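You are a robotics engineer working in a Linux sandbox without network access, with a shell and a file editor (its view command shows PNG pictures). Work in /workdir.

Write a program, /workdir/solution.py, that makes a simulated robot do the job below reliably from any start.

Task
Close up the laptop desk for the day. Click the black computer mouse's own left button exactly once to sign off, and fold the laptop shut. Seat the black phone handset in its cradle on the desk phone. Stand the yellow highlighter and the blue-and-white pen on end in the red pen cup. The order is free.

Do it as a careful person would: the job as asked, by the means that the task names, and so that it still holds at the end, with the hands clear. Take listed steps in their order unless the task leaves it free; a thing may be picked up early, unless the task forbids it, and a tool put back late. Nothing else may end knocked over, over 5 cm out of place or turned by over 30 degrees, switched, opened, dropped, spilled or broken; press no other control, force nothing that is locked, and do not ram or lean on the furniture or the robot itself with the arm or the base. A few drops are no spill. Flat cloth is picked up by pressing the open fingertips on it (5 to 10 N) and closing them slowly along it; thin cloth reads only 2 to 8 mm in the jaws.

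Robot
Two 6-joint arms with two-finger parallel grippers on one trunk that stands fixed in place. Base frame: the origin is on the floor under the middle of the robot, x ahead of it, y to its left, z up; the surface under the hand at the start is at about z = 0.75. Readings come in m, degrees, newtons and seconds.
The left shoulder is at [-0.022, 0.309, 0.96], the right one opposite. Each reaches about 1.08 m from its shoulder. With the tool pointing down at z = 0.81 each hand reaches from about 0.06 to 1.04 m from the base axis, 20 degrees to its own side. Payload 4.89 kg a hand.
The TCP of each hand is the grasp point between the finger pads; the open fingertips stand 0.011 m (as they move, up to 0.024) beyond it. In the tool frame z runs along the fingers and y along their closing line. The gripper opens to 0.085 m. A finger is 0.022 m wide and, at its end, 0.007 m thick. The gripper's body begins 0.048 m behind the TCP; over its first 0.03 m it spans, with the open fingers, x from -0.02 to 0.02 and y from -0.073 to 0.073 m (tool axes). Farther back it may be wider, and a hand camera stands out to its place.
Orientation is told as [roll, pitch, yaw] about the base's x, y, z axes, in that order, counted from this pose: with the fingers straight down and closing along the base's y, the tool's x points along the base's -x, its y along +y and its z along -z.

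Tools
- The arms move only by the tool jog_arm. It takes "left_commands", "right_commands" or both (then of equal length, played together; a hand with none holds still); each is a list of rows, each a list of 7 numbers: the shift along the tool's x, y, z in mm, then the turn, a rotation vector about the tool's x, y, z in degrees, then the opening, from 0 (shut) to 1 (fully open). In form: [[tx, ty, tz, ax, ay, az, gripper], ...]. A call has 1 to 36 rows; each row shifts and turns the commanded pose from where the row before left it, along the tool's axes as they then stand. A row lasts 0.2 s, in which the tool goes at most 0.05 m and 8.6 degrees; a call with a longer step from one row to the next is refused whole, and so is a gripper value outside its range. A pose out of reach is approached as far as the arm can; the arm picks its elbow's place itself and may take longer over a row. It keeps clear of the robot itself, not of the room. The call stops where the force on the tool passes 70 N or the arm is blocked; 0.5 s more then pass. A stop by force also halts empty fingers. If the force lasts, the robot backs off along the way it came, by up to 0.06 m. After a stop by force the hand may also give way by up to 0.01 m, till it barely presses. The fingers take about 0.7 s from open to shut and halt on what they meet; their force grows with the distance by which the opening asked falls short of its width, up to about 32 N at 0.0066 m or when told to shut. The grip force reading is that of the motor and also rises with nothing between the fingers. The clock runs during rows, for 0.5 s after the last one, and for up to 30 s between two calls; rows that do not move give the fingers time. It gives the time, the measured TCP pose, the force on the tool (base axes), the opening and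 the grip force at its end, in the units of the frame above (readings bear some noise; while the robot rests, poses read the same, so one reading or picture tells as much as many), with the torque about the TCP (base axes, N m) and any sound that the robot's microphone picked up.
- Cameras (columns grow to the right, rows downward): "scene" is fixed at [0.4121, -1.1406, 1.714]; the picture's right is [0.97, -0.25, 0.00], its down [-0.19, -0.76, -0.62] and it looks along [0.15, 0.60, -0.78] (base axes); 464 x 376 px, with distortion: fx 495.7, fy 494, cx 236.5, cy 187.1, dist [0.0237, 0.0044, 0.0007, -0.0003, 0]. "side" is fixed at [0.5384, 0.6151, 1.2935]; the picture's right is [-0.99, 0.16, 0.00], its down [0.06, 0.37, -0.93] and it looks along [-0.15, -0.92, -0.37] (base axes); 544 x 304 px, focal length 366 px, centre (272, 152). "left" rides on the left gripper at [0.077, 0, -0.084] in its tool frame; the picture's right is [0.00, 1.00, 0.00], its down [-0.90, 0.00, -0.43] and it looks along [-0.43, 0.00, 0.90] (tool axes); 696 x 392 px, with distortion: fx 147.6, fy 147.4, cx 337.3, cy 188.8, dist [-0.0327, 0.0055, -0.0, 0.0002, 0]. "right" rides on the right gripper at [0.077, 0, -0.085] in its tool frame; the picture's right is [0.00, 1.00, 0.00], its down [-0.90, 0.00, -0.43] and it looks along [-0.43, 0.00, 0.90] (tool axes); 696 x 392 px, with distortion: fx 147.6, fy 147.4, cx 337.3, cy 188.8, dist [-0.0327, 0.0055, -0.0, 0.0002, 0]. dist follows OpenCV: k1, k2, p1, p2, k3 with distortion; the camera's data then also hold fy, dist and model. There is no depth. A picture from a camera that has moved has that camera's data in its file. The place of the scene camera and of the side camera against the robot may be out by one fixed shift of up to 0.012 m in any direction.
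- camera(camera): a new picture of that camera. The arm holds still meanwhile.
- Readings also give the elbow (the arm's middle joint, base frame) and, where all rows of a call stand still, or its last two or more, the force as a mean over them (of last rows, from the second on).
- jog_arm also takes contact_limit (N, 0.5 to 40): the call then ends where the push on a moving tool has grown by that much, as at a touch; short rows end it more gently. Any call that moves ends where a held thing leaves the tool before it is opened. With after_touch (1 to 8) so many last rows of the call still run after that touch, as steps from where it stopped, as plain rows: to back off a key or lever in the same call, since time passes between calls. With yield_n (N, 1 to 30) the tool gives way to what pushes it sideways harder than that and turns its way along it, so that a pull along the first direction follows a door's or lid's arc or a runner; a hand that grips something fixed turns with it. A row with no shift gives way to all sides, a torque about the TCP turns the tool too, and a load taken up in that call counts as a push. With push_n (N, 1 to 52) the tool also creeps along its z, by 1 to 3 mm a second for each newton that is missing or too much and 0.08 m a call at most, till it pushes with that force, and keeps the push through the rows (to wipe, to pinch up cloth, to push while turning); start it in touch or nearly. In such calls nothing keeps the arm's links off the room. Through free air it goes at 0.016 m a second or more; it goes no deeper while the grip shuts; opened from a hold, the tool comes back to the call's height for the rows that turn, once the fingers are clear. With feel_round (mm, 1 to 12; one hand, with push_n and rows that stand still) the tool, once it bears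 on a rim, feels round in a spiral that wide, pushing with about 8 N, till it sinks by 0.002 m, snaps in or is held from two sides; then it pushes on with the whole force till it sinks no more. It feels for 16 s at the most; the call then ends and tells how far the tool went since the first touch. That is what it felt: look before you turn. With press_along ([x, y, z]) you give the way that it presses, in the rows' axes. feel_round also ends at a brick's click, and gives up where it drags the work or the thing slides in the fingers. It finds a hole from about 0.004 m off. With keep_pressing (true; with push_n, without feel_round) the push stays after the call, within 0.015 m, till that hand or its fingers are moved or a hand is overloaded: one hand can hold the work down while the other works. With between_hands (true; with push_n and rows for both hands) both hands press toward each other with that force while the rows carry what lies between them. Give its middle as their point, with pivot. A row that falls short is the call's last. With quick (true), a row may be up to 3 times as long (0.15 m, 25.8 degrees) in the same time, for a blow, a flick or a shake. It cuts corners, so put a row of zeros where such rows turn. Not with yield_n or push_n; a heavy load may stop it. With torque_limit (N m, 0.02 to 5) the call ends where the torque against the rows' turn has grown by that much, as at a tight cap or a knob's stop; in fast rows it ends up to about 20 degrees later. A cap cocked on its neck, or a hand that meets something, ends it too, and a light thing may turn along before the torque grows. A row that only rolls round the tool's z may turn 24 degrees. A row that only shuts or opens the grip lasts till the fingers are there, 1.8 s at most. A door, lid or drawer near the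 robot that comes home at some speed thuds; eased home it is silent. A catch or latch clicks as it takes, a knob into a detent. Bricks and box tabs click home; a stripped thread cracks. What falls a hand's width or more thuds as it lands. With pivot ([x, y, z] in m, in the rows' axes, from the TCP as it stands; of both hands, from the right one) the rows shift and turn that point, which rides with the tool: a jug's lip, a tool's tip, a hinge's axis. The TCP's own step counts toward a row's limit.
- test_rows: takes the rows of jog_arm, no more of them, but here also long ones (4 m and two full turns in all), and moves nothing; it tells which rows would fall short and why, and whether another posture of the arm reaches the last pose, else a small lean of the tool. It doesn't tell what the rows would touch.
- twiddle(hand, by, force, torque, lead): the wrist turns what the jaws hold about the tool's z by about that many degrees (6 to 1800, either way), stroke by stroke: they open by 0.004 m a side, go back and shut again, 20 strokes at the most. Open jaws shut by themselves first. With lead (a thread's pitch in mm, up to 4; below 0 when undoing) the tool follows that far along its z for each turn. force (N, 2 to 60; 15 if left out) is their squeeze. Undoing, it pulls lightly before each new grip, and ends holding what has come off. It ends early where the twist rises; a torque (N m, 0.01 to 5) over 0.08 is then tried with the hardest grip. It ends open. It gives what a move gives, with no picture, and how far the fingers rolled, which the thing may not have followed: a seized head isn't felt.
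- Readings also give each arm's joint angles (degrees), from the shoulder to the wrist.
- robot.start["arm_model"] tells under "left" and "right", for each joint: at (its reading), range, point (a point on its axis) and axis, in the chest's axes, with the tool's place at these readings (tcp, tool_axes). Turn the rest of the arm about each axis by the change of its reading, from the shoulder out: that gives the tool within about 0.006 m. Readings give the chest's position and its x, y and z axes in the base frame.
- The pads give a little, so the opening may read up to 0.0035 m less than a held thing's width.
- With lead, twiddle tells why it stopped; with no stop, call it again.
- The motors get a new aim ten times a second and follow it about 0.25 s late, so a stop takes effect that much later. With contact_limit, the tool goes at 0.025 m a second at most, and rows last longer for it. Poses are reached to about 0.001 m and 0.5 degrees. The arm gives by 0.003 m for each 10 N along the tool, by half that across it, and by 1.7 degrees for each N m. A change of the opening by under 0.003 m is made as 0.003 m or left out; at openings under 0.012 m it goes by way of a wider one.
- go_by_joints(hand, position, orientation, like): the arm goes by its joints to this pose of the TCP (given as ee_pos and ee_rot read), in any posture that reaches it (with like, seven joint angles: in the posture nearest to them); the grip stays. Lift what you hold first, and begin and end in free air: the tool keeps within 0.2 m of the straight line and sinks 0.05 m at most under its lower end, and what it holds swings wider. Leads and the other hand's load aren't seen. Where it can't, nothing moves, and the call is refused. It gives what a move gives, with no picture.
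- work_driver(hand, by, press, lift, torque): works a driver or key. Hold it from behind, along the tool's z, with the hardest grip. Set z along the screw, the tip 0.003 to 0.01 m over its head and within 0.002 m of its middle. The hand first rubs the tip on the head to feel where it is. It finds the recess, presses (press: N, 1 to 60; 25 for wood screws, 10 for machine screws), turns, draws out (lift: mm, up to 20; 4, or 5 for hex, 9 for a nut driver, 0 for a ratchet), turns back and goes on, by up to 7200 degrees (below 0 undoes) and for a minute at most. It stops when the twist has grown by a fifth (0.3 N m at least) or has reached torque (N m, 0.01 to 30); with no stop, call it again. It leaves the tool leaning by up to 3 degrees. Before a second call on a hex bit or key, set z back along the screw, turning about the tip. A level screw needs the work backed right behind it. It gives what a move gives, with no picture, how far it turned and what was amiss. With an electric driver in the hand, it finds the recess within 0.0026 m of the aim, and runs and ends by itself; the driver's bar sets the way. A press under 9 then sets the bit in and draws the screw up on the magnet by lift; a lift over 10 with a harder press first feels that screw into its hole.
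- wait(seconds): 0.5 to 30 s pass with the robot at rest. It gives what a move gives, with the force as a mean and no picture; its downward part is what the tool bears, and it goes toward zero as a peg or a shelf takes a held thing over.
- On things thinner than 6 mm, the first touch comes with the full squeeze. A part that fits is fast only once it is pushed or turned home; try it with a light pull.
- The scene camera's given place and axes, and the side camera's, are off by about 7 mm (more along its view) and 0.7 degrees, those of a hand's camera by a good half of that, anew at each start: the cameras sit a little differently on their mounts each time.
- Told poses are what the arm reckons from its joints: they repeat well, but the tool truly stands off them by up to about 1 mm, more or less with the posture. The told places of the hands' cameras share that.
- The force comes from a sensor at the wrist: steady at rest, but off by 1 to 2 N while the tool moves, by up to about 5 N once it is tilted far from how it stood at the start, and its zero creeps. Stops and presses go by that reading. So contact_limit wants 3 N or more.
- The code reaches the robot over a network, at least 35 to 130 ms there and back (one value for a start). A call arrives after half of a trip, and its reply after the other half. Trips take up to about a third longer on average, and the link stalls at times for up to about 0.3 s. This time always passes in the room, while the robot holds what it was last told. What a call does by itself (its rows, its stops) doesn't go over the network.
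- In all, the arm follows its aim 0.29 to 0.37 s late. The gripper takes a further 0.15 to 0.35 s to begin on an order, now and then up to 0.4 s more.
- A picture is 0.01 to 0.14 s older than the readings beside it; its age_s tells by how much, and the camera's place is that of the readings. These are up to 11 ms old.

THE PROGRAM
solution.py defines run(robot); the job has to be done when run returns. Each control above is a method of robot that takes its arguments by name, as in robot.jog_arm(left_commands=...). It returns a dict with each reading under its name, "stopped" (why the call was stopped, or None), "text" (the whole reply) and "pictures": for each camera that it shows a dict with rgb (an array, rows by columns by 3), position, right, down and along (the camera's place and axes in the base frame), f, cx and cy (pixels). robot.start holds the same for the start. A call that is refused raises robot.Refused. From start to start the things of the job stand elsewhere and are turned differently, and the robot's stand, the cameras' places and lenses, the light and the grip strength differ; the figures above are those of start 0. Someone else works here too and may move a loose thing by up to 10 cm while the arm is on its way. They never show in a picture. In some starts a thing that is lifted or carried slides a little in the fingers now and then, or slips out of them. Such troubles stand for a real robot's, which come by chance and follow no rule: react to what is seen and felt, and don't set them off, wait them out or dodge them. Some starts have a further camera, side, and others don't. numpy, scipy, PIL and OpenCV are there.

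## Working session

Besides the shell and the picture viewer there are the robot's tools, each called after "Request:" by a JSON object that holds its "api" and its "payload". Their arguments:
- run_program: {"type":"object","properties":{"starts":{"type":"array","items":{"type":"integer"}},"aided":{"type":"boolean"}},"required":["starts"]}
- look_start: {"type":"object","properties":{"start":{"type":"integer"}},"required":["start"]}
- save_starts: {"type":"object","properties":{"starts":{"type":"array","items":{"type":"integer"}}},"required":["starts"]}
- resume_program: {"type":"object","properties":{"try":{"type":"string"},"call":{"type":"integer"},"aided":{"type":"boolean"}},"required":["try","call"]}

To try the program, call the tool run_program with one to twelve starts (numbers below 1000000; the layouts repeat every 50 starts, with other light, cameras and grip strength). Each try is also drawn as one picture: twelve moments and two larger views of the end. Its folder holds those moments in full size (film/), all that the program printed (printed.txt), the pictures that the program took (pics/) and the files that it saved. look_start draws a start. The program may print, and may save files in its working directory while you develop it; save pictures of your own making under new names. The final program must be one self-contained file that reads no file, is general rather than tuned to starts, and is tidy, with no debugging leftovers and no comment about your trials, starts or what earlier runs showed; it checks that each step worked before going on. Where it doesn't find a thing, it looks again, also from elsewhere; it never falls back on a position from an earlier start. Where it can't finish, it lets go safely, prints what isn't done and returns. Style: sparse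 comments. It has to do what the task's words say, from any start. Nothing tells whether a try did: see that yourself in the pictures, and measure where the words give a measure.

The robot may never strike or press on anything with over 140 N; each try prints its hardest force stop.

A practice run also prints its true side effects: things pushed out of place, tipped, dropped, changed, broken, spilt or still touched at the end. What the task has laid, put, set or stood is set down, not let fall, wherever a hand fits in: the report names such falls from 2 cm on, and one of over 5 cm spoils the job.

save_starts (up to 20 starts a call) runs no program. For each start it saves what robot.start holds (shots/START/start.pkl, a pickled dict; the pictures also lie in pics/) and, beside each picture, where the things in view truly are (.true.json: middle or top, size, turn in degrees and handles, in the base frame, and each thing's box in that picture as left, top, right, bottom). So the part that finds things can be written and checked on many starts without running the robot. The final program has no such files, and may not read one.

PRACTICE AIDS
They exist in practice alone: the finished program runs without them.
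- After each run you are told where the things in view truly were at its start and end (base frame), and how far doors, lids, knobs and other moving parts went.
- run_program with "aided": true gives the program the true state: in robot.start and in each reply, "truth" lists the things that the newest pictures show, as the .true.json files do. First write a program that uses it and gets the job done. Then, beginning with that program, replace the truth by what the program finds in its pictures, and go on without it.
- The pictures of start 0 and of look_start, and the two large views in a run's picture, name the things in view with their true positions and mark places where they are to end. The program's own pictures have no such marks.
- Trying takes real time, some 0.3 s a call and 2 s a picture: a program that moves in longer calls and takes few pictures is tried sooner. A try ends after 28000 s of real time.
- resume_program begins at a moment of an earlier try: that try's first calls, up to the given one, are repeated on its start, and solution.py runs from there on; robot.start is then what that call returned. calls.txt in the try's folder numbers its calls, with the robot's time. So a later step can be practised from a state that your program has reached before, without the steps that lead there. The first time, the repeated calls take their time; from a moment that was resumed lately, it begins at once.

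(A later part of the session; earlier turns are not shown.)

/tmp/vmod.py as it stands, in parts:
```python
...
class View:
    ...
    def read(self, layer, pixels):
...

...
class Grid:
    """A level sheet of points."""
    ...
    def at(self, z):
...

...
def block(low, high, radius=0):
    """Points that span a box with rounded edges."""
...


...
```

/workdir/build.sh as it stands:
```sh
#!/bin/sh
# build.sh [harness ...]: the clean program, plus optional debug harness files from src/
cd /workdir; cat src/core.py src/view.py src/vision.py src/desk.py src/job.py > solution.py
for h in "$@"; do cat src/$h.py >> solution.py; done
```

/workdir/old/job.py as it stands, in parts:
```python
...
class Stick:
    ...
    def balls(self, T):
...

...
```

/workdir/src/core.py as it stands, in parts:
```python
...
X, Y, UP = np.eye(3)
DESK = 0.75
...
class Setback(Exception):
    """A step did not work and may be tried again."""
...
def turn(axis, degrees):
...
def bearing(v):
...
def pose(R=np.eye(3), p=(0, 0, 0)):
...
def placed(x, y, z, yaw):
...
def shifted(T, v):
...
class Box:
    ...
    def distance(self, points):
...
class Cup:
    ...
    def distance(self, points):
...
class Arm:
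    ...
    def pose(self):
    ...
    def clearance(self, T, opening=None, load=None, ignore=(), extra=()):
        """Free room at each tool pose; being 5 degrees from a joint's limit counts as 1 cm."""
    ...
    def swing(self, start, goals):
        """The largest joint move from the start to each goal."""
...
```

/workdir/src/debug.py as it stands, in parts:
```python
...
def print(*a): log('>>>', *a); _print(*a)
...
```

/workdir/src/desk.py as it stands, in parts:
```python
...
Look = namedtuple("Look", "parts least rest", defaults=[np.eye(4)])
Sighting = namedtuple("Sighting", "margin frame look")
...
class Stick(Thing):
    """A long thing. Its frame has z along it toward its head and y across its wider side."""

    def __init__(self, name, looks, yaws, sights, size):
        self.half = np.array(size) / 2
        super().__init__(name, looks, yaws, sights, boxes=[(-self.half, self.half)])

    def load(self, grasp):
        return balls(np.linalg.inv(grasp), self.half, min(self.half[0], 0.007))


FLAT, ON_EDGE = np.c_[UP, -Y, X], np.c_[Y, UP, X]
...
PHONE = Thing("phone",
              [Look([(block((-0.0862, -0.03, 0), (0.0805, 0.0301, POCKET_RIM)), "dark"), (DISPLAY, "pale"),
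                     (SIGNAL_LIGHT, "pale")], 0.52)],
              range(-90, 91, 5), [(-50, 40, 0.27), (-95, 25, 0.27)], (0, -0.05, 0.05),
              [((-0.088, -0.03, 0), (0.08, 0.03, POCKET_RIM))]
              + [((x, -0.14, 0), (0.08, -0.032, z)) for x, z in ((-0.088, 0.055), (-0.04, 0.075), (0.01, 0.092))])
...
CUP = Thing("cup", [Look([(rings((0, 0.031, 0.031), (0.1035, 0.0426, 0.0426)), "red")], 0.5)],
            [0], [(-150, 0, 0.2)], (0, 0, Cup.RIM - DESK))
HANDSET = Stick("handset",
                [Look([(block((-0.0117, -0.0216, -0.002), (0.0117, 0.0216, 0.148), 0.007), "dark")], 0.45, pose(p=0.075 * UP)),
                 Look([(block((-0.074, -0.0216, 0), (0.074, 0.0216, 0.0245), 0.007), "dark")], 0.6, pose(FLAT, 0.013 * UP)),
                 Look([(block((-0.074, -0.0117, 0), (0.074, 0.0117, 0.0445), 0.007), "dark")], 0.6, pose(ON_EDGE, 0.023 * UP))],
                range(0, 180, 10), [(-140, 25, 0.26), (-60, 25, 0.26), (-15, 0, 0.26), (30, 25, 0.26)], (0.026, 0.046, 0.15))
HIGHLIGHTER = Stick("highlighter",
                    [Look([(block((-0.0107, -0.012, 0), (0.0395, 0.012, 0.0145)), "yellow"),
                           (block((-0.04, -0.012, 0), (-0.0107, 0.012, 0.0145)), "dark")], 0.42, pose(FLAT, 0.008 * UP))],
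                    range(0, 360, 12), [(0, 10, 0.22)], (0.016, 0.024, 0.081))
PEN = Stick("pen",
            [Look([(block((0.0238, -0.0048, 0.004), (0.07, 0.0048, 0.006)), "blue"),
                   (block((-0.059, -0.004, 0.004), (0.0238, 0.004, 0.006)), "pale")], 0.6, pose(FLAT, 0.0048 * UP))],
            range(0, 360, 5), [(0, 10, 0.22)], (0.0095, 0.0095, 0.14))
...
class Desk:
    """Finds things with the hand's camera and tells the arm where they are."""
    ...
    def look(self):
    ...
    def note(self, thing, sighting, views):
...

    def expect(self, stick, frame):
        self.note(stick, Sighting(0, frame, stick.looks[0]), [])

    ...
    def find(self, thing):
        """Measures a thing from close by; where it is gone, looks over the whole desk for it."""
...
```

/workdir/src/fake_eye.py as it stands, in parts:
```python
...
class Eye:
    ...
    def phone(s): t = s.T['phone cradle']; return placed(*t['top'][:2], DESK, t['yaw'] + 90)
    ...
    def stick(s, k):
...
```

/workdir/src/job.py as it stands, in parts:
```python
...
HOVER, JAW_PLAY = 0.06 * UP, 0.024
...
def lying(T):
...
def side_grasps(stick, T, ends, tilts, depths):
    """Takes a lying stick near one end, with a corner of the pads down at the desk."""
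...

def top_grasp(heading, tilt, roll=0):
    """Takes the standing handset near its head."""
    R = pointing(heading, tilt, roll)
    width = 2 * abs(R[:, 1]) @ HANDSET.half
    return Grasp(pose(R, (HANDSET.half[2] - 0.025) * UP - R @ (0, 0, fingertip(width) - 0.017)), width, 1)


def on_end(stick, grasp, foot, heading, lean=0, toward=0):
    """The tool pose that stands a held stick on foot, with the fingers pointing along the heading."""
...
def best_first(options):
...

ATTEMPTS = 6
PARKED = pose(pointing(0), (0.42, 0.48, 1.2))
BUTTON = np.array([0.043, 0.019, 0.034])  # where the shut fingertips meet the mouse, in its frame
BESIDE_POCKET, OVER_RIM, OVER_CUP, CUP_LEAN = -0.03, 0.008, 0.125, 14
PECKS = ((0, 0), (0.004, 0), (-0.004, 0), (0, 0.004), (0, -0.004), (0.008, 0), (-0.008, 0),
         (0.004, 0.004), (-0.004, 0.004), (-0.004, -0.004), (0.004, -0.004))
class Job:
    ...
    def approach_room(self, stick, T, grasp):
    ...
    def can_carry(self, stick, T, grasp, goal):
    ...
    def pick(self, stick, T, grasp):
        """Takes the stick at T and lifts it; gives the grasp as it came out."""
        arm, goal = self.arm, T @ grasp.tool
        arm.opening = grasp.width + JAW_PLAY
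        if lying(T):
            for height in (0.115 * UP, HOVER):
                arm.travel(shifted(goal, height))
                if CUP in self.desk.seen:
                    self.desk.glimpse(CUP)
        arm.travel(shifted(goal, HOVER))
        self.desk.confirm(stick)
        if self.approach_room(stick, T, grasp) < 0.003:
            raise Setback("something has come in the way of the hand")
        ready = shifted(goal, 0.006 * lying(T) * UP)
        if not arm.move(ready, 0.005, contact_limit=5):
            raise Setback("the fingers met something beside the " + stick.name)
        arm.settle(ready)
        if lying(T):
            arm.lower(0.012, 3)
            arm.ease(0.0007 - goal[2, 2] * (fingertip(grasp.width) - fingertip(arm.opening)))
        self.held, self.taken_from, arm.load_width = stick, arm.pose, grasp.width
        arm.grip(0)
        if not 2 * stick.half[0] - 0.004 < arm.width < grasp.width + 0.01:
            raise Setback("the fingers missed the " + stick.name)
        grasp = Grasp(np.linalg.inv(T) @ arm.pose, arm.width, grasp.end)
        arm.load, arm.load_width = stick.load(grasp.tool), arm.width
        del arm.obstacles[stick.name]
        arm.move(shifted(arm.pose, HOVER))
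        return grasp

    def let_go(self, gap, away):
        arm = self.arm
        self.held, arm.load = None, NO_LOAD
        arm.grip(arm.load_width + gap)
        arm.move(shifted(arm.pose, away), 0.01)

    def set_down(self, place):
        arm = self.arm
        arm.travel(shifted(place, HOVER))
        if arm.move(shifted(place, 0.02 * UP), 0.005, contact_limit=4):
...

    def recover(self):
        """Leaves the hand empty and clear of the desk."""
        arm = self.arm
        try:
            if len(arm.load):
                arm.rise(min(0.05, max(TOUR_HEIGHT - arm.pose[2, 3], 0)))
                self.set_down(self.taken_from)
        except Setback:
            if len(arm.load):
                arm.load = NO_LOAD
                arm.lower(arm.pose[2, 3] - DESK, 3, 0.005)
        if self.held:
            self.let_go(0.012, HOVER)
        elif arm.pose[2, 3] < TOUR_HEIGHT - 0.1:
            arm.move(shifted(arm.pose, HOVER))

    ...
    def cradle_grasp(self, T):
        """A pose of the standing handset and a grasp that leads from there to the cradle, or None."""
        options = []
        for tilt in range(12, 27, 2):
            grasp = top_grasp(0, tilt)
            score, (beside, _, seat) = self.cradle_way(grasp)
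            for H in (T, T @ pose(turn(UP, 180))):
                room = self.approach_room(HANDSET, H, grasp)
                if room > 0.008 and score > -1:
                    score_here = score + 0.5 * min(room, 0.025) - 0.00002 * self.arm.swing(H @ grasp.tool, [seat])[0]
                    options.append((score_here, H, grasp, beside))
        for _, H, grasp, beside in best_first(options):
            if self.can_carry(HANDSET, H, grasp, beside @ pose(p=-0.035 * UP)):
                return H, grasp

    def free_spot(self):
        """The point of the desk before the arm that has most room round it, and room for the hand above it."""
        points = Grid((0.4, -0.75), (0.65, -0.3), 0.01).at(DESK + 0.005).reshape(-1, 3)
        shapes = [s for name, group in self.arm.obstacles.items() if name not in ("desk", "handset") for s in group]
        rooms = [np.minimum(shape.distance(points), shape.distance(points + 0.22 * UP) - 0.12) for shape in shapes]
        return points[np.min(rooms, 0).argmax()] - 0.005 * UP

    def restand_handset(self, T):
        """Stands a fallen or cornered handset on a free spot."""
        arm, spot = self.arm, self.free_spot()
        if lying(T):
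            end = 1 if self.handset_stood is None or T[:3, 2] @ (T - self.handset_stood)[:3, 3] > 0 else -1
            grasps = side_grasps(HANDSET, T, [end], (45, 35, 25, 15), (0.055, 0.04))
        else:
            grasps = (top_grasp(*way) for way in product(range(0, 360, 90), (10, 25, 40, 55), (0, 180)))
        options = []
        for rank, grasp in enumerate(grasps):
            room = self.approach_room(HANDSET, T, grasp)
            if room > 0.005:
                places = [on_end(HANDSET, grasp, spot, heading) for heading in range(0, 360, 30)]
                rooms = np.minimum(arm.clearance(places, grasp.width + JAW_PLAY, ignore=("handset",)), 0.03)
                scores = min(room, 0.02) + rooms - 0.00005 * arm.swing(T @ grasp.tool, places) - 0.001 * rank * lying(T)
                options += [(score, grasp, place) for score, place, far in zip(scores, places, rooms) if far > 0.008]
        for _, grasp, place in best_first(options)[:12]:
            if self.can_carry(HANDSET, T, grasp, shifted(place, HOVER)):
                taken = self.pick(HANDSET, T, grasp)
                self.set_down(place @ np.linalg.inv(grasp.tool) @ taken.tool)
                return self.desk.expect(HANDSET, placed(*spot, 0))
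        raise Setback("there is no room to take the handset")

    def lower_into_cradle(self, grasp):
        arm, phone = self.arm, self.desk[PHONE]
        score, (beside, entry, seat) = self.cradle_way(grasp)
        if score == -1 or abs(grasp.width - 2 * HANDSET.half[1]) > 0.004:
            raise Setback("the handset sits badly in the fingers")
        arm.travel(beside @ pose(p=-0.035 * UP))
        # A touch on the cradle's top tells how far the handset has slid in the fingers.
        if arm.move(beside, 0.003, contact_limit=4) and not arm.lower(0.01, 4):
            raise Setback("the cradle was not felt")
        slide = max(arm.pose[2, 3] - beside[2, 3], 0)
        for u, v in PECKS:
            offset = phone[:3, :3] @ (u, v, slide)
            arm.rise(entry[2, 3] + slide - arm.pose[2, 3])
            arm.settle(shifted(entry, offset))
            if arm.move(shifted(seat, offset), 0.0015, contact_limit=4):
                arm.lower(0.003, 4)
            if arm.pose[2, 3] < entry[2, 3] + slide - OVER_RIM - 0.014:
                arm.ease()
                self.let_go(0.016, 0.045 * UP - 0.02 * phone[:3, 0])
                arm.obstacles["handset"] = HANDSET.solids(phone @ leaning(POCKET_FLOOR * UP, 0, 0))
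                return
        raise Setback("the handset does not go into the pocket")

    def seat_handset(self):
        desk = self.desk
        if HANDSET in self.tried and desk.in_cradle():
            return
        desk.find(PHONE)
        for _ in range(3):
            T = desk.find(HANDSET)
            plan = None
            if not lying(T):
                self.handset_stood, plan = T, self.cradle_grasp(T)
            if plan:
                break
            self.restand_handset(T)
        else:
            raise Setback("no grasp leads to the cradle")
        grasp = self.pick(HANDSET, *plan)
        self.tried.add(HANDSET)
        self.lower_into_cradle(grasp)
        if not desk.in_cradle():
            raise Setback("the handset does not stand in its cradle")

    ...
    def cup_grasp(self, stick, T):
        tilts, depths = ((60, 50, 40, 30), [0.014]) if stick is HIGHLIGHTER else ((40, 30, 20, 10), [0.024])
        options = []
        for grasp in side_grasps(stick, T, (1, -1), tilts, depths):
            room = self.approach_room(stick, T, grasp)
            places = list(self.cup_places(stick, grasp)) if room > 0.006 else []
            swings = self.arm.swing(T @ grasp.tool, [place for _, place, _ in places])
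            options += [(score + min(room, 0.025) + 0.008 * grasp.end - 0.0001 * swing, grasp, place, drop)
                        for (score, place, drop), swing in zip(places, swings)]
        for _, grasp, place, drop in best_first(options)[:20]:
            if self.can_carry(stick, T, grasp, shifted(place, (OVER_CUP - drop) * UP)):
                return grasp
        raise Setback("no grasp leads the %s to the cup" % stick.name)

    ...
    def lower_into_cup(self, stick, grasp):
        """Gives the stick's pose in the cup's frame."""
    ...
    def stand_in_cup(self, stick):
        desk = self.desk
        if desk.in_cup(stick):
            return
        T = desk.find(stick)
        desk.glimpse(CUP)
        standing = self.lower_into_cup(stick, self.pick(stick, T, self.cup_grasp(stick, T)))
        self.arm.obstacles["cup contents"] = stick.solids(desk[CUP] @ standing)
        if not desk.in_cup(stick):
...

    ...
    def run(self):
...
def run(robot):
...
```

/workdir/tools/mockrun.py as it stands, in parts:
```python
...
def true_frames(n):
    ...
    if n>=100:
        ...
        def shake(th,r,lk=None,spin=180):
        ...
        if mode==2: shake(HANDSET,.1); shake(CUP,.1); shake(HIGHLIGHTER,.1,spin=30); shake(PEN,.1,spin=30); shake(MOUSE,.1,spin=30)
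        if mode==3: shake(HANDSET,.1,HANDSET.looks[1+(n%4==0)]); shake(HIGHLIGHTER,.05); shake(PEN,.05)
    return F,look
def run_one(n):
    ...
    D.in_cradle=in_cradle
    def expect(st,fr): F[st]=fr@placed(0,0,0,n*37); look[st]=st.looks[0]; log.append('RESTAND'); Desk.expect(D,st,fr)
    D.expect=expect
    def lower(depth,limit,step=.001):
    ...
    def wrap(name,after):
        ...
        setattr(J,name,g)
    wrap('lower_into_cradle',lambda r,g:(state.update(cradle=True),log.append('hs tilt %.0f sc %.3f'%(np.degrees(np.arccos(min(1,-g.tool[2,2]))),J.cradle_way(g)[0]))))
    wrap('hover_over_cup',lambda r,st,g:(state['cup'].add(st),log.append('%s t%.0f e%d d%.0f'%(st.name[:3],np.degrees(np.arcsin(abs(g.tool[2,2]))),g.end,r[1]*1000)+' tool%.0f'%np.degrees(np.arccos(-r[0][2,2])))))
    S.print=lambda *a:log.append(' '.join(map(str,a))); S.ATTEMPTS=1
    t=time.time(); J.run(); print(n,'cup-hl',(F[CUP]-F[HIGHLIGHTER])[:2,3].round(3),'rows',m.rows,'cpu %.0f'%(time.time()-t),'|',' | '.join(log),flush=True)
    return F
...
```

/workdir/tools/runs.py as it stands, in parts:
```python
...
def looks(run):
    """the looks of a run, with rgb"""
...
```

```bash
cd /workdir; python - <<'E'
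s=open('src/desk.py').read()
s=s.replace('''    """A long thing. Its frame has z along it toward its head and y across its wider side."""

    def __init__(self, name, looks, yaws, sights, size):
        self.half = np.array(size) / 2
''','''    """A long thing. Its frame has z along it toward its head and y across its wider side."""

    def __init__(self, name, looks, yaws, sights, size, slack=0):
        self.half, self.slack = np.array(size) / 2, slack
''').replace('''        return balls(np.linalg.inv(grasp), self.half, min(self.half[0], 0.007))
''','''        """The room that it takes in the hand, with slack for sliding in the fingers."""
        return balls(np.linalg.inv(grasp), self.half + self.slack * UP, min(self.half[0], 0.007))
''').replace('''(30, 25, 0.26)], (0.026, 0.046, 0.15))''','''(30, 25, 0.26)],
                (0.026, 0.046, 0.15), 0.025)''')
s=s.replace('''                    [Look([(block((-0.0107, -0.012, 0), (0.0395, 0.012, 0.0145)), "yellow"),
                           (block((-0.04, -0.012, 0), (-0.0107, 0.012, 0.0145)), "dark")], 0.42, pose(FLAT, 0.008 * UP))],
''','''                    [Look([(block((-0.0107, -side, 0), (0.0395, side, 2 * up - 0.0015)), "yellow"),
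                           (block((-0.04, -side, 0), (-0.0107, side, 2 * up - 0.0015)), "dark")], 0.42, pose(R, up * UP))
                     for R, side, up in ((FLAT, 0.012, 0.008), (ON_EDGE, 0.008, 0.012))],
''')
open('src/desk.py','w').write(s)

s=open('src/job.py').read()
a=s.index('    def free_spot(self):'); b=s.index('    def lower_into_cradle(')
s=s[:a]+'''    def restand_handset(self, T):
        """Stands a fallen or cornered handset on a free spot."""
        spot = self.free_spot(HANDSET)
        if lying(T):
            end = 1 if self.handset_stood is None or T[:3, 2] @ (T - self.handset_stood)[:3, 3] > 0 else -1
            grasps = side_grasps(HANDSET, T, [end], (45, 35, 25, 15), (0.055, 0.04))
        else:
            grasps = (top_grasp(heading, tilt, roll) for tilt, heading, roll in product((10, 25, 40, 55), range(0, 360, 90), (0, 180)))
        self.move_aside(HANDSET, T, grasps, lambda grasp: [on_end(HANDSET, grasp, spot, a) for a in range(0, 360, 30)])
        self.desk.expect(HANDSET, spot)

'''+s[b:]
s=s.replace('''    def recover(self):''','''    def free_spot(self, stick):
        """The point of the desk before the arm that has most room round it, and room for the hand above it."""
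        points = Grid((0.4, -0.75), (0.65, -0.3), 0.01).at(DESK + 0.005).reshape(-1, 3)
        shapes = [s for name, group in self.arm.obstacles.items() if name not in ("desk", stick.name) for s in group]
        rooms = [np.minimum(shape.distance(points), shape.distance(points + 0.22 * UP) - 0.12) for shape in shapes]
        return points[np.min(rooms, 0).argmax()] - 0.005 * UP

    def move_aside(self, stick, T, grasps, places_for):
        """Sets a stick down where the hand has most room; earlier grasps are preferred."""
        arm, options = self.arm, []
        for rank, grasp in enumerate(grasps):
            room, places = self.approach_room(stick, T, grasp), places_for(grasp)
            if room > 0.004:
                rooms = np.minimum(arm.clearance(places, grasp.width + JAW_PLAY, ignore=(stick.name, "desk")), 0.03)
                scores = min(room, 0.02) + rooms - 0.00005 * arm.swing(T @ grasp.tool, places) - 0.0005 * rank
                options += [(score, grasp, place) for score, place, far in zip(scores, places, rooms) if far > 0.008]
        for _, grasp, place in best_first(options)[:20]:
            if self.can_carry(stick, T, grasp, shifted(place, HOVER)):
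                taken = self.pick(stick, T, grasp)
                return self.set_down(place @ np.linalg.inv(grasp.tool) @ taken.tool)
        raise Setback("there is no room to take the " + stick.name)

    def recover(self):''')
a=s.index('        desk.find(PHONE)\n'); b=s.index('        grasp = self.pick(HANDSET, *plan)')
s=s[:a]+'''        desk.find(PHONE)
        T, plan = desk.find(HANDSET), None
        if not lying(T):
            self.handset_stood, plan = T, self.cradle_grasp(T)
        if not plan:
            self.restand_handset(T)
            raise Setback("the handset had to be stood on a free spot first")
'''+s[b:]
s=s.replace("beside @ pose(p=-0.035 * UP)","beside @ BACKED_OFF").replace("ATTEMPTS = 6\n","ATTEMPTS = 8\n").replace("PECKS = (","BACKED_OFF = pose(p=-0.05 * UP)\nPECKS = (")
s=s.replace("self.let_go(0.016, 0.045 * UP - 0.02 * phone[:3, 0])","self.let_go(0.016, 0.055 * UP - 0.02 * phone[:3, 0])")
s=s.replace('''        tilts, depths = ((60, 50, 40, 30), [0.014]) if stick is HIGHLIGHTER else ((40, 30, 20, 10), [0.024])
        options = []
        for grasp in side_grasps(stick, T, (1, -1), tilts, depths):
''','''        """A grasp that leads from T to the cup, or None."""
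        options = []
        for grasp in end_grasps(stick, T):
''').replace('''                return grasp
        raise Setback("no grasp leads the %s to the cup" % stick.name)
''','''                return grasp

    def lay_aside(self, stick, T):
        """Lays a cornered stick on a free spot, turned so that the hand can get at its end."""
        spot = self.free_spot(stick)
        goals = [pose(turn(UP, a) @ T[:3, :3], spot + (T[2, 3] - DESK) * UP) for a in range(0, 360, 30)]
        goals.sort(key=lambda goal: -self.approach_room(stick, goal, next(end_grasps(stick, goal))))
        grasps = side_grasps(stick, T, (1, -1), (0, 15, 30, 45), (stick.half[2], 0.014))
        self.move_aside(stick, T, grasps, lambda grasp: [goal @ grasp.tool for goal in goals[:3]])
        self.desk.expect(stick, spot)
''').replace('''        standing = self.lower_into_cup(stick, self.pick(stick, T, self.cup_grasp(stick, T)))
''','''        grasp = self.cup_grasp(stick, T)
        if not grasp:
            self.lay_aside(stick, T)
            raise Setback("the %s had to be laid on a free spot first" % stick.name)
        standing = self.lower_into_cup(stick, self.pick(stick, T, grasp))
''').replace('''def top_grasp(''','''def end_grasps(stick, T):
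    """The highlighter is shorter than the cup is deep, so the fingers have to be nearly in line with it."""
    tilts, depth = ((60, 50), 0.014) if stick is HIGHLIGHTER else ((40, 30, 20, 10), 0.024)
    return side_grasps(stick, T, (1, -1), tilts, [depth])


def top_grasp(''')
open('src/job.py','w').write(s)
s=open('src/desk.py').read()
s=s.replace('''    def expect(self, stick, frame):
        self.note(stick, Sighting(0, frame, stick.looks[0]), [])''','''    def expect(self, stick, spot):
        self.note(stick, Sighting(0, pose(p=spot), stick.looks[0]), [])''')
open('src/desk.py','w').write(s)

s=open('tools/mockrun.py').read()
s=s.replace("""    def expect(st,fr): F[st]=fr@placed(0,0,0,n*37); look[st]=st.looks[0]; log.append('RESTAND'); Desk.expect(D,st,fr)
""","""    def expect(st,spot):
        G=state['put']; look[st]=st.looks[0]; F[st]=placed(*spot,bearing(G[:3,0 if st is HANDSET else 2])); Desk.expect(D,st,spot)
""").replace("""    wrap('lower_into_cradle'""","""    wrap('pick',lambda r,st,T,g:state.update(g=r))
    wrap('set_down',lambda r,p:(state.update(put=p@np.linalg.inv(state['g'].tool)),log.append('PUT %s'%state['put'][:2,3].round(2))))
    wrap('lower_into_cradle'""").replace("S.ATTEMPTS=1","S.ATTEMPTS=2").replace("S.print=lambda *a:log.append(' '.join(map(str,a)))","S.print=lambda *a:'first' in str(a) or log.append(' '.join(map(str,a)))")
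s=s.replace("""        if mode==3:""","""        if mode==4:
            s=rng.uniform(.2,.9); F[HANDSET]=shifted(F[HANDSET],s*(F[PHONE]-F[HANDSET])[:3,3]); keep=F[HANDSET]; shake(HANDSET,.1,HANDSET.looks[1+(n%4==0)])
            if F[HANDSET] is keep: shake(HANDSET,.2,HANDSET.looks[1])
            for st in (HIGHLIGHTER,PEN): F[st]=shifted(F[st],rng.uniform(.2,.9)*(F[CUP]-F[st])[:3,3]); shake(st,.13)
        if mode==3:""").replace("t=time.time(); J.run(); print(n,'cup-hl',(F[CUP]-F[HIGHLIGHTER])[:2,3].round(3),","t=time.time(); w=[F[k][:2,3].round(2).tolist()+[round(bearing(F[k][:3,0]))] for k in (HANDSET,HIGHLIGHTER,PEN)]; J.run(); print(n,w if 'Not' in log[-1] else '',")
open('tools/mockrun.py','w').write(s)
E
./build.sh; (OMP_NUM_THREADS=1 timeout 560 python tools/mockrun.py 36 203 204 207 212 214 223 224 225 228 300-304 > v/m1.txt 2>&1 &) ; OMP_NUM_THREADS=1 timeout 560 python tools/mockrun.py 400-414 > v/m2.txt 2>&1; sleep 20; cat v/m1.txt v/m2.txt | sed 's/Setback: //g; s/ | lid y[-0-9.]* t50 x-1//; s/rows [0-9]* //' | cut -c1-260
```

```text
36  cpu 11 | hs tilt 24 sc 0.005 | hig t60 e1 d0 tool16 | pen t40 e1 d6 tool36 | All done.
203  cpu 15 | hs tilt 20 sc 0.012 | PUT [ 0.57 -0.51] | hig t50 e-1 d6 tool26 | pen t30 e1 d6 tool46 | All done.
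204  cpu 12 | hs tilt 20 sc 0.012 | PUT [ 0.58 -0.45] | hig t60 e1 d0 tool16 | pen t40 e1 d6 tool36 | All done.
207  cpu 26 | PUT [ 0.58 -0.54] | hs tilt 20 sc 0.012 | hig t60 e1 d0 tool16 | pen t40 e1 d6 tool36 | All done.
212  cpu 12 | hs tilt 20 sc 0.012 | PUT [ 0.4  -0.45] | hig t60 e1 d0 tool16 | pen t40 e1 d6 tool36 | All done.
214  cpu 8 | PUT [ 0.44 -0.4 ] | hs tilt 18 sc 0.012 | hig t60 e1 d0 tool16 | pen t20 e1 d6 tool56 | All done.
223  cpu 12 | hs tilt 20 sc 0.012 | PUT [ 0.59 -0.53] | hig t50 e1 d6 tool26 | pen t40 e1 d6 tool36 | All done.
224  cpu 10 | hs tilt 20 sc 0.012 | PUT [ 0.57 -0.51] | hig t60 e1 d0 tool16 | pen t40 e1 d6 tool36 | All done.
225  cpu 12 | hs tilt 20 sc 0.012 | PUT [ 0.4  -0.65] | hig t60 e1 d0 tool16 | pen t30 e1 d6 tool46 | All done.
228  cpu 9 | hs tilt 20 sc 0.012 | PUT [ 0.41 -0.4 ] | hig t60 e1 d0 tool16 | pen t40 e1 d6 tool36 | All done.
300  cpu 14 | PUT [ 0.61 -0.52] | hs tilt 20 sc 0.012 | hig t50 e1 d6 tool26 | pen t40 e1 d6 tool36 | All done.
301  cpu 11 | PUT [ 0.56 -0.52] | hs tilt 20 sc 0.012 | hig t60 e-1 d0 tool16 | pen t30 e1 d12 tool66 | All done.
400  cpu 10 | PUT [ 0.44 -0.4 ] | hs tilt 14 sc 0.012 | hig t50 e-1 d6 tool26 | pen t10 e1 d6 tool66 | All done.
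401 [[0.73, -0.76, 163], [0.43, -0.37, -55], [0.31, -0.07, 91]] cpu 9 | there is no room to take the handset | there is no room to take the handset | hig t60 e1 d0 tool16 | pen t30 e1 d6 tool46 | Not done: seat the handset
402 [[0.65, -0.68, 119], [0.39, -0.37, 79], [0.4, -0.17, 75]] cpu 5 | there is no room to take the handset | there is no room to take the handset | hig t50 e1 d6 tool26 | pen t20 e1 d6 tool56 | Not done: seat the handset
403 [[0.56, -0.65, -55], [0.41, -0.28, 78], [0.4, 0.01, -117]] cpu 10 | there is no room to take the handset | there is no room to take the handset | hig t60 e-1 d0 tool16 | pen t20 e1 d6 tool56 | Not done: seat the handset
404 [[0.6, -0.61, -54], [0.27, -0.23, -116], [0.32, -0.02, -169]] cpu 11 | PUT [ 0.56 -0.47] | hs tilt 20 sc 0.012 | there is no room to take the highlighter | there is no room to take the highlighter | pen t10 e1 d0 tool66 | Not done: stand the highlighter in
405 [[0.61, -0.69, -54], [0.41, -0.22, 40], [0.27, -0.17, -78]] cpu 7 | there is no room to take the handset | there is no room to take the handset | hig t50 e1 d6 tool26 | PUT [ 0.4  -0.32] | pen t40 e1 d6 tool36 | Not done: seat the handset
406  cpu 12 | PUT [ 0.56 -0.52] | hs tilt 20 sc 0.012 | hig t60 e1 d0 tool16 | pen t30 e1 d6 tool46 | All done.
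407 [[0.64, -0.67, -81], [0.41, -0.45, -66], [0.44, -0.2, 79]] cpu 6 | there is no room to take the handset | there is no room to take the handset | PUT [ 0.5 -0.4] | hig t60 e1 d0 tool16 | pen t40 e1 d6 tool36 | Not done: seat the handset
408 [[0.71, -0.73, -41], [0.5, -0.35, 130], [0.42, -0.11, -170]] cpu 7 | there is no room to take the handset | there is no room to take the handset | hig t60 e-1 d0 tool16 | pen t30 e1 d6 tool46 | Not done: seat the handset
409  cpu 8 | PUT [ 0.44 -0.35] | hs tilt 20 sc 0.012 | hig t60 e-1 d0 tool16 | pen t40 e-1 d6 tool36 | All done.
410  cpu 9 | PUT [ 0.56 -0.52] | hs tilt 20 sc 0.012 | hig t50 e1 d6 tool26 | pen t40 e-1 d12 tool56 | All done.
411  cpu 11 | PUT [ 0.4  -0.37] | hs tilt 20 sc 0.012 | hig t60 e1 d0 tool16 | pen t20 e-1 d6 tool56 | All done.
412 [[0.73, -0.77, -10], [0.47, -0.32, 34], [0.39, -0.08, -33]] cpu 8 | there is no room to take the handset | there is no room to take the handset | hig t50 e1 d6 tool26 | pen t40 e-1 d6 tool36 | Not done: seat the handset
413  cpu 10 | PUT [ 0.56 -0.47] | hs tilt 20 sc 0.012 | hig t60 e1 d0 tool16 | pen t30 e1 d6 tool46 | All done.
414 [[0.64, -0.7, -31], [0.37, -0.33, 129], [0.3, -0.01, -80]] cpu 6 | there is no room to take the handset | there is no room to take the handset | hig t60 e-1 d0 tool16 | pen t30 e-1 d6 tool46 | Not done: seat the handset
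```

```bash
cd /workdir && ls && wc -l src/*.py && cat src/core.py
```

```text
build.sh
exp
log.txt
old
pics
runs
shots
solution.py
src
start0
tools
v
  308 src/core.py
   78 src/debug.py
  269 src/desk.py
   48 src/fake_eye.py
  428 src/job.py
   21 src/probe.py
  134 src/view.py
  110 src/vision.py
 1396 total
"""Closes up the laptop desk with the right arm: mouse click, laptop lid, handset, highlighter and pen."""
from collections import Counter, namedtuple
from itertools import combinations, islice, product

import cv2
import numpy as np
from scipy.ndimage import maximum_filter
from scipy.optimize import least_squares
from scipy.spatial.transform import Rotation

X, Y, UP = np.eye(3)
DESK = 0.75
norm = np.linalg.norm


class Setback(Exception):
    """A step did not work and may be tried again."""


# ---------------------------------------------------------------- poses

def turn(axis, degrees):
    return Rotation.from_rotvec(np.radians(degrees) * np.asarray(axis, float)).as_matrix()


def level(degrees):
    return turn(UP, degrees)[:, 0]


def bearing(v):
    return np.degrees(np.arctan2(v[1], v[0]))


def pose(R=np.eye(3), p=(0, 0, 0)):
    T = np.eye(4)
    T[:3, :3], T[:3, 3] = R, p
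    return T


def placed(x, y, z, yaw):
    return pose(turn(UP, yaw), (x, y, z))


def shifted(T, v):
    T = T.copy()
    T[..., :3, 3] += v
    return T


def apply(T, points):
    return np.asarray(points) @ T[:3, :3].T + T[:3, 3]


def pointing(heading, tilt=0, roll=0):
    """Tool axes with the fingers tilted from straight down toward the heading."""
    return turn(UP, heading) @ turn(Y, 180 - tilt) @ turn(UP, roll)


def line(A, B, step=0.02, swing=4.0):
    spin = Rotation.from_matrix(A[:3, :3].T @ B[:3, :3]).as_rotvec()
    n = int(np.ceil(max(norm(B[:3, 3] - A[:3, 3]) / step, np.degrees(norm(spin)) / swing, 1)))
    s = np.linspace(0, 1, n + 1)[:, None]
    path = shifted(np.repeat(A[None], n + 1, 0), s * (B[:3, 3] - A[:3, 3]))
    path[:, :3, :3] = A[:3, :3] @ Rotation.from_rotvec(s * spin).as_matrix()
    return path


def sweep(A, B, bulge, long_way):
    """From A to B, turning about the vertical by the short or the long way, and bowed out by bulge."""
    q = Rotation.from_matrix(B[:3, :3] @ A[:3, :3].T).as_quat(canonical=True)
    yaw = 2 * np.arctan2(q[2], q[3])
    lean = Rotation.from_matrix(turn(UP, -np.degrees(yaw)) @ B[:3, :3] @ A[:3, :3].T).as_rotvec()
    yaw -= long_way * np.copysign(2 * np.pi, yaw)
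    way = B[:3, 3] - A[:3, 3]
    n = int(np.ceil(max((norm(way) + np.pi * norm(bulge)) / 0.02, np.degrees(np.hypot(yaw, norm(lean))) / 4, 1)))
    s = np.linspace(0, 1, n + 1)[:, None]
    path = shifted(np.repeat(A[None], n + 1, 0), s * way + np.sin(np.pi * s) * bulge)
    path[:, :3, :3] = (Rotation.from_rotvec(s * yaw * UP) * Rotation.from_rotvec(s * lean)).as_matrix() @ A[:3, :3]
    return path


# ---------------------------------------------------------------- shapes

class Box:
    def __init__(self, frame, low, high):
        low, high = np.array(low, float), np.array(high, float)
        self.inverse = np.linalg.inv(frame @ pose(p=(low + high) / 2))
        self.half = (high - low) / 2

    def distance(self, points):
        d = abs(apply(self.inverse, points)) - self.half
        return norm(np.maximum(d, 0), axis=-1) + np.minimum(d.max(-1), 0)


class Cup:
    FLOOR, RIM, FOOT_RADIUS, RIM_RADIUS = DESK + 0.007, DESK + 0.105, 0.030, 0.0417

    def __init__(self, xy, hollow=False):
        self.xy, self.hollow = np.array(xy[:2]), hollow

    @classmethod
    def radius(cls, z):
        return np.interp(z, (DESK, cls.RIM), (cls.FOOT_RADIUS, cls.RIM_RADIUS))

    def distance(self, points):
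        out = norm(points[..., :2] - self.xy, axis=-1) - self.radius(points[..., 2])
        out = abs(out) if self.hollow else np.maximum(out, 0)
        return np.hypot(out, np.maximum(points[..., 2] - self.RIM, 0)) - 0.0015


def balls(T, half, radius):
    """Spheres that fill a box."""
    ticks = [np.linspace(radius - h, h - radius, int(np.ceil(max(h - radius, 0) / radius)) + 1) for h in half]
    centres = apply(T, list(product(*ticks)))
    return np.c_[centres, np.full(len(centres), radius)]


# ---------------------------------------------------------------- the arm

FULL_WIDTH, NO_LOAD = 0.085, np.zeros((0, 4))
UPPER_ARM, FOREARM, ARM_OFFSET, WRIST, HAND = 0.425, 0.392, 0.134, 0.1, 0.242
GIVE = 0.00025  # metres per newton
JOINT_LOW = np.array([-150, -80, 8, -55, 15, -172])
JOINT_HIGH = np.array([150, 100, 160, 262, 165, 172])


def fingertip(width):
    """How far the fingertips stand beyond the TCP."""
    return np.sqrt(0.0575 ** 2 - (width / 2 - 0.0055) ** 2) - 0.033


def hand_balls(width):
    a, e = width / 2, fingertip(width)
    knuckle = 0.8 * (1 - width / FULL_WIDTH) - 0.12
    crank = np.array([0.0306 + 0.0317 * np.cos(knuckle), -0.0835 + 0.0317 * np.sin(knuckle)])
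    outer, inner = np.array([a + 0.0257, e - 0.051]), np.array([a + 0.0077, e - 0.0445])
    side = [(x, a + 0.0035, e - d, 0.0037) for x in (-0.0078, 0.0078) for d in (0.003, 0.012, 0.021, 0.030)]
    side += [(x, *(inner + s * (outer - inner)), 0.007) for x in (-0.007, 0.007) for s in (0, 0.5, 1)]
    side += [(x, *(outer + s * (crank - outer)), 0.009) for x in (-0.006, 0.006) for s in (0.35, 0.7, 1)]
    side += [(x, *(inner + s * ((0.013, -0.078) - inner)), 0.007) for x in (-0.013, 0.013) for s in (0, 0.35, 0.7)]
    side += [(0, 0.018, -0.085, 0.027), (-0.04, 0.007, -0.092, 0.016), (-0.04, 0.007, -0.11, 0.016)]
    middle = [(0, 0, z, 0.041) for z in (-0.115, -0.14, -0.165)] + [(0, 0, z, 0.046) for z in (-0.195, -0.225, -0.255)]
    middle += [(0.083, 0, -0.099, 0.026), (0.055, 0, -0.11, 0.014)]
    return np.vstack([side, np.array(side) * (1, -1, 1, 1), middle])


def solve_joints(T, base):
    """Joint angles and link spheres of the elbow-up posture for a batch of tool poses."""
    z = T[:, :3, 2]
    w = T[:, :3, 3] - HAND * z - base
    pan = np.arctan2(w[:, 1], w[:, 0]) - np.arcsin(ARM_OFFSET / np.maximum(norm(w[:, :2], axis=1), ARM_OFFSET))
    ahead = np.stack([np.cos(pan), np.sin(pan), 0 * pan], 1)
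    left = np.cross(UP, ahead)
    pitch = np.arctan2(-(z * ahead).sum(1), -z[:, 2])
    link = np.cos(pitch)[:, None] * ahead - np.sin(pitch)[:, None] * UP
    end = w - WRIST * link - ARM_OFFSET * left
    bend = np.arccos(np.clip(((end ** 2).sum(1) - UPPER_ARM ** 2 - FOREARM ** 2) / (2 * UPPER_ARM * FOREARM), -1, 1))
    lift = np.arctan2((end * ahead).sum(1), end[:, 2]) - np.arctan2(FOREARM * np.sin(bend),
                                                                    UPPER_ARM + FOREARM * np.cos(bend))
    roll = np.arctan2((T[:, :3, 1] * link).sum(1), -(T[:, :3, 0] * link).sum(1))
    yaw = np.arccos(np.clip((z * left).sum(1), -1, 1))
    q = np.degrees(np.stack([pan, lift, bend, lift + bend - pitch, yaw, roll], 1))
    q[:, 3] = (q[:, 3] + 76) % 360 - 76
    elbow = UPPER_ARM * (np.sin(lift)[:, None] * ahead + np.cos(lift)[:, None] * UP)
    parts = [(elbow * s + 0.138 * left, 0.06) for s in np.linspace(0, 1, 8)]
    parts += [(elbow + s * left, 0.065) for s in (0.07, 0)]
    parts += [(elbow + (end - elbow) * s + 0.007 * left, 0.05 - 0.01 * s) for s in np.linspace(0.12, 0.88, 7)]
    parts += [(end + s * left, 0.041) for s in (-0.02, 0.01, 0.045)]
    parts += [(w - s * link + t * left, 0.044) for s, t in ((0.1, -0.05), (0.1, -0.015), (0.1, 0.02), (0.05, 0), (-0.015, 0))]
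    return q, np.stack([c for c, _ in parts], 1) + base, np.array([r for _, r in parts])


class Arm:
    """The right arm, with the obstacles that it has to keep clear of."""

    def __init__(self, robot):
        self.robot, self.reply = robot, robot.start
        self.base = np.add(robot.start["chest position"], robot.start["arm_model"]["right"]["point"][0])
        self.opening, self.clicks = FULL_WIDTH, 0
        self.load, self.load_width = NO_LOAD, 0
        self.obstacles = {
            "stand": [Box(pose(), (-0.3, -0.65, 0), (0.2, 0.65, 0.8)), Box(pose(), (-0.2, -0.06, 0), (0.04, 0.06, 2))],
            "desk": [Box(pose(), (-1, -2, 0), (2, 2, DESK))]}

    @property
    def pose(self):
        return self.pose_of("right")

    @property
    def force(self):
        return np.array(self.reply["right_ft_force"])

    @property
    def width(self):
        return self.reply["right_width"]

    def pose_of(self, hand):
        R = Rotation.from_euler("xyz", self.reply[hand + "_ee_rot"], degrees=True).as_matrix()
        return pose(R @ pointing(0), self.reply[hand + "_ee_pos"])

    def clearance(self, T, opening=None, load=None, ignore=(), extra=()):
        """Free room at each tool pose; being 5 degrees from a joint's limit counts as 1 cm."""
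        T = np.asarray(T)
        hand = np.vstack([hand_balls(self.opening if opening is None else opening),
                          self.load if load is None else load])
        q, links, link_radii = solve_joints(T, self.base)
        room = 0.002 * np.minimum(q - JOINT_LOW, JOINT_HIGH - q).min(1)
        ok = room > 0
        centres = np.concatenate([hand[:, :3] @ T[ok, :3, :3].transpose(0, 2, 1) + T[ok, None, :3, 3], links[ok]], 1)
        radii = np.r_[hand[:, 3], link_radii]
        shapes = [s for name, group in self.obstacles.items() if name not in ignore for s in group] + list(extra)
        for shape in shapes:
            room[ok] = np.minimum(room[ok], (shape.distance(centres) - radii).min(1))
        low = np.nonzero(hand[:, 2] > -0.17)[0]
        own = np.concatenate([links[ok, :19], np.broadcast_to(self.base - 0.08 * UP, (ok.sum(), 1, 3))], 1)
        gaps = norm(centres[:, low, None] - own[:, None], axis=3) - hand[low, 3, None] - np.r_[link_radii[:19], 0.09]
        room[ok] = np.minimum(room[ok], gaps.min((1, 2), initial=1) - 0.005)
        return room

    def path_clearance(self, path, **options):
        if len(path) > 1 and abs(np.diff(solve_joints(path, self.base)[0], axis=0)).max() > 25:
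            return -1
        return self.clearance(path, **options).min()

    def swing(self, start, goals):
        """The largest joint move from the start to each goal."""
        q = solve_joints(np.array([start, *goals]), self.base)[0]
        return abs(q[1:] - q[0]).max(1)

    def route(self, goal, start=None, **options):
        """The lowest clear path to the goal, or None."""
        start = self.pose if start is None else start
        ends = self.clearance([start, goal], **options)
        if ends[1] < 0.002:
            return None
        best, best_room = None, min(0.006, ends.min() - 0.001)
        low = min(start[2, 3], goal[2, 3])
        ways = [(rise, bulge) for rise in (0, 0.04, 0.08, 0.13, 0.19, 0.26)
                for bulge in [0 * X] + [r * level(a) for r in (0.06, 0.13) for a in range(0, 360, 60)]]
        for rise, bulge in sorted(ways, key=lambda way: way[0] + 0.6 * norm(way[1])):
            A, B = (shifted(T, max(low + rise - T[2, 3], 0) * UP) for T in (start, goal))
            for long_way in (False, True):
                path = np.concatenate([line(start, A)[:-1], sweep(A, B, bulge, long_way), line(B, goal)[1:]])
                room = self.path_clearance(path, **options)
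                if room >= min(0.018, ends.min() - 0.001):
                    return path
                if room > best_room:
                    best, best_room = path, room
        return best

    def jog(self, rows, hand="right", **options):
        """Plays rows of shifts and turns; false if a call was stopped."""
        grip = self.opening / FULL_WIDTH if hand == "right" else 1
        rows = [[float(v) for v in (*row, grip)] for row in rows]
        for i in range(0, len(rows), 36):
            self.reply = self.robot.jog_arm(**{hand + "_commands": rows[i:i + 36]}, **options)
            self.clicks += str(self.reply.get("heard")).count("click")
            if len(self.load) and (self.width < self.load_width - 0.004 or "left the tool" in str(self.reply["stopped"])):
                self.load = NO_LOAD
                raise Setback("it slipped out of the fingers")
            if self.reply["stopped"]:
                return False
        return True

    def follow(self, path, hand="right", **options):
        steps = np.linalg.inv(path[:-1]) @ path[1:]
        spins = Rotation.from_matrix(steps[:, :3, :3]).as_rotvec(degrees=True)
        return self.jog(np.c_[1000 * steps[:, :3, 3], spins], hand, **options)

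    def move(self, goal, step=0.02, **options):
        return self.follow(line(self.pose, goal, step), **options)

    def reach(self, goal, margin=0):
        """Goes to the goal by a clear path; false if there is none."""
        path = self.route(goal) if self.clearance([goal])[0] > margin else None
        if path is None:
            return False
        if not self.follow(path[np.r_[0:len(path) - 1:2, -1]]) or norm(self.pose[:3, 3] - goal[:3, 3]) > 0.01:
            raise Setback("the arm was held up on its way")
        return True

    def travel(self, goal):
        if not self.reach(goal):
            raise Setback("there is no clear way")

    def settle(self, goal):
        for _ in range(3):
            if norm(self.pose[:3, 3] - goal[:3, 3]) > 0.0008:
                self.move(goal)

    def lower(self, depth, limit, step=0.001):
        """Goes down till a touch; true if there was one."""
        return not self.move(shifted(self.pose, -depth * UP), step, contact_limit=limit)

    def rise(self, height):
        self.move(shifted(self.pose, height * UP))

    def ease(self, gap=0):
        """Takes the push off what the tool bears on, and rises by gap."""
        self.rise(gap + GIVE * max(self.force[2], 0))

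    def open_if_empty(self):
        if not len(self.load):
            self.opening = FULL_WIDTH

    def grip(self, opening):
        self.opening = min(opening, FULL_WIDTH)
        self.jog([[0] * 6])
```

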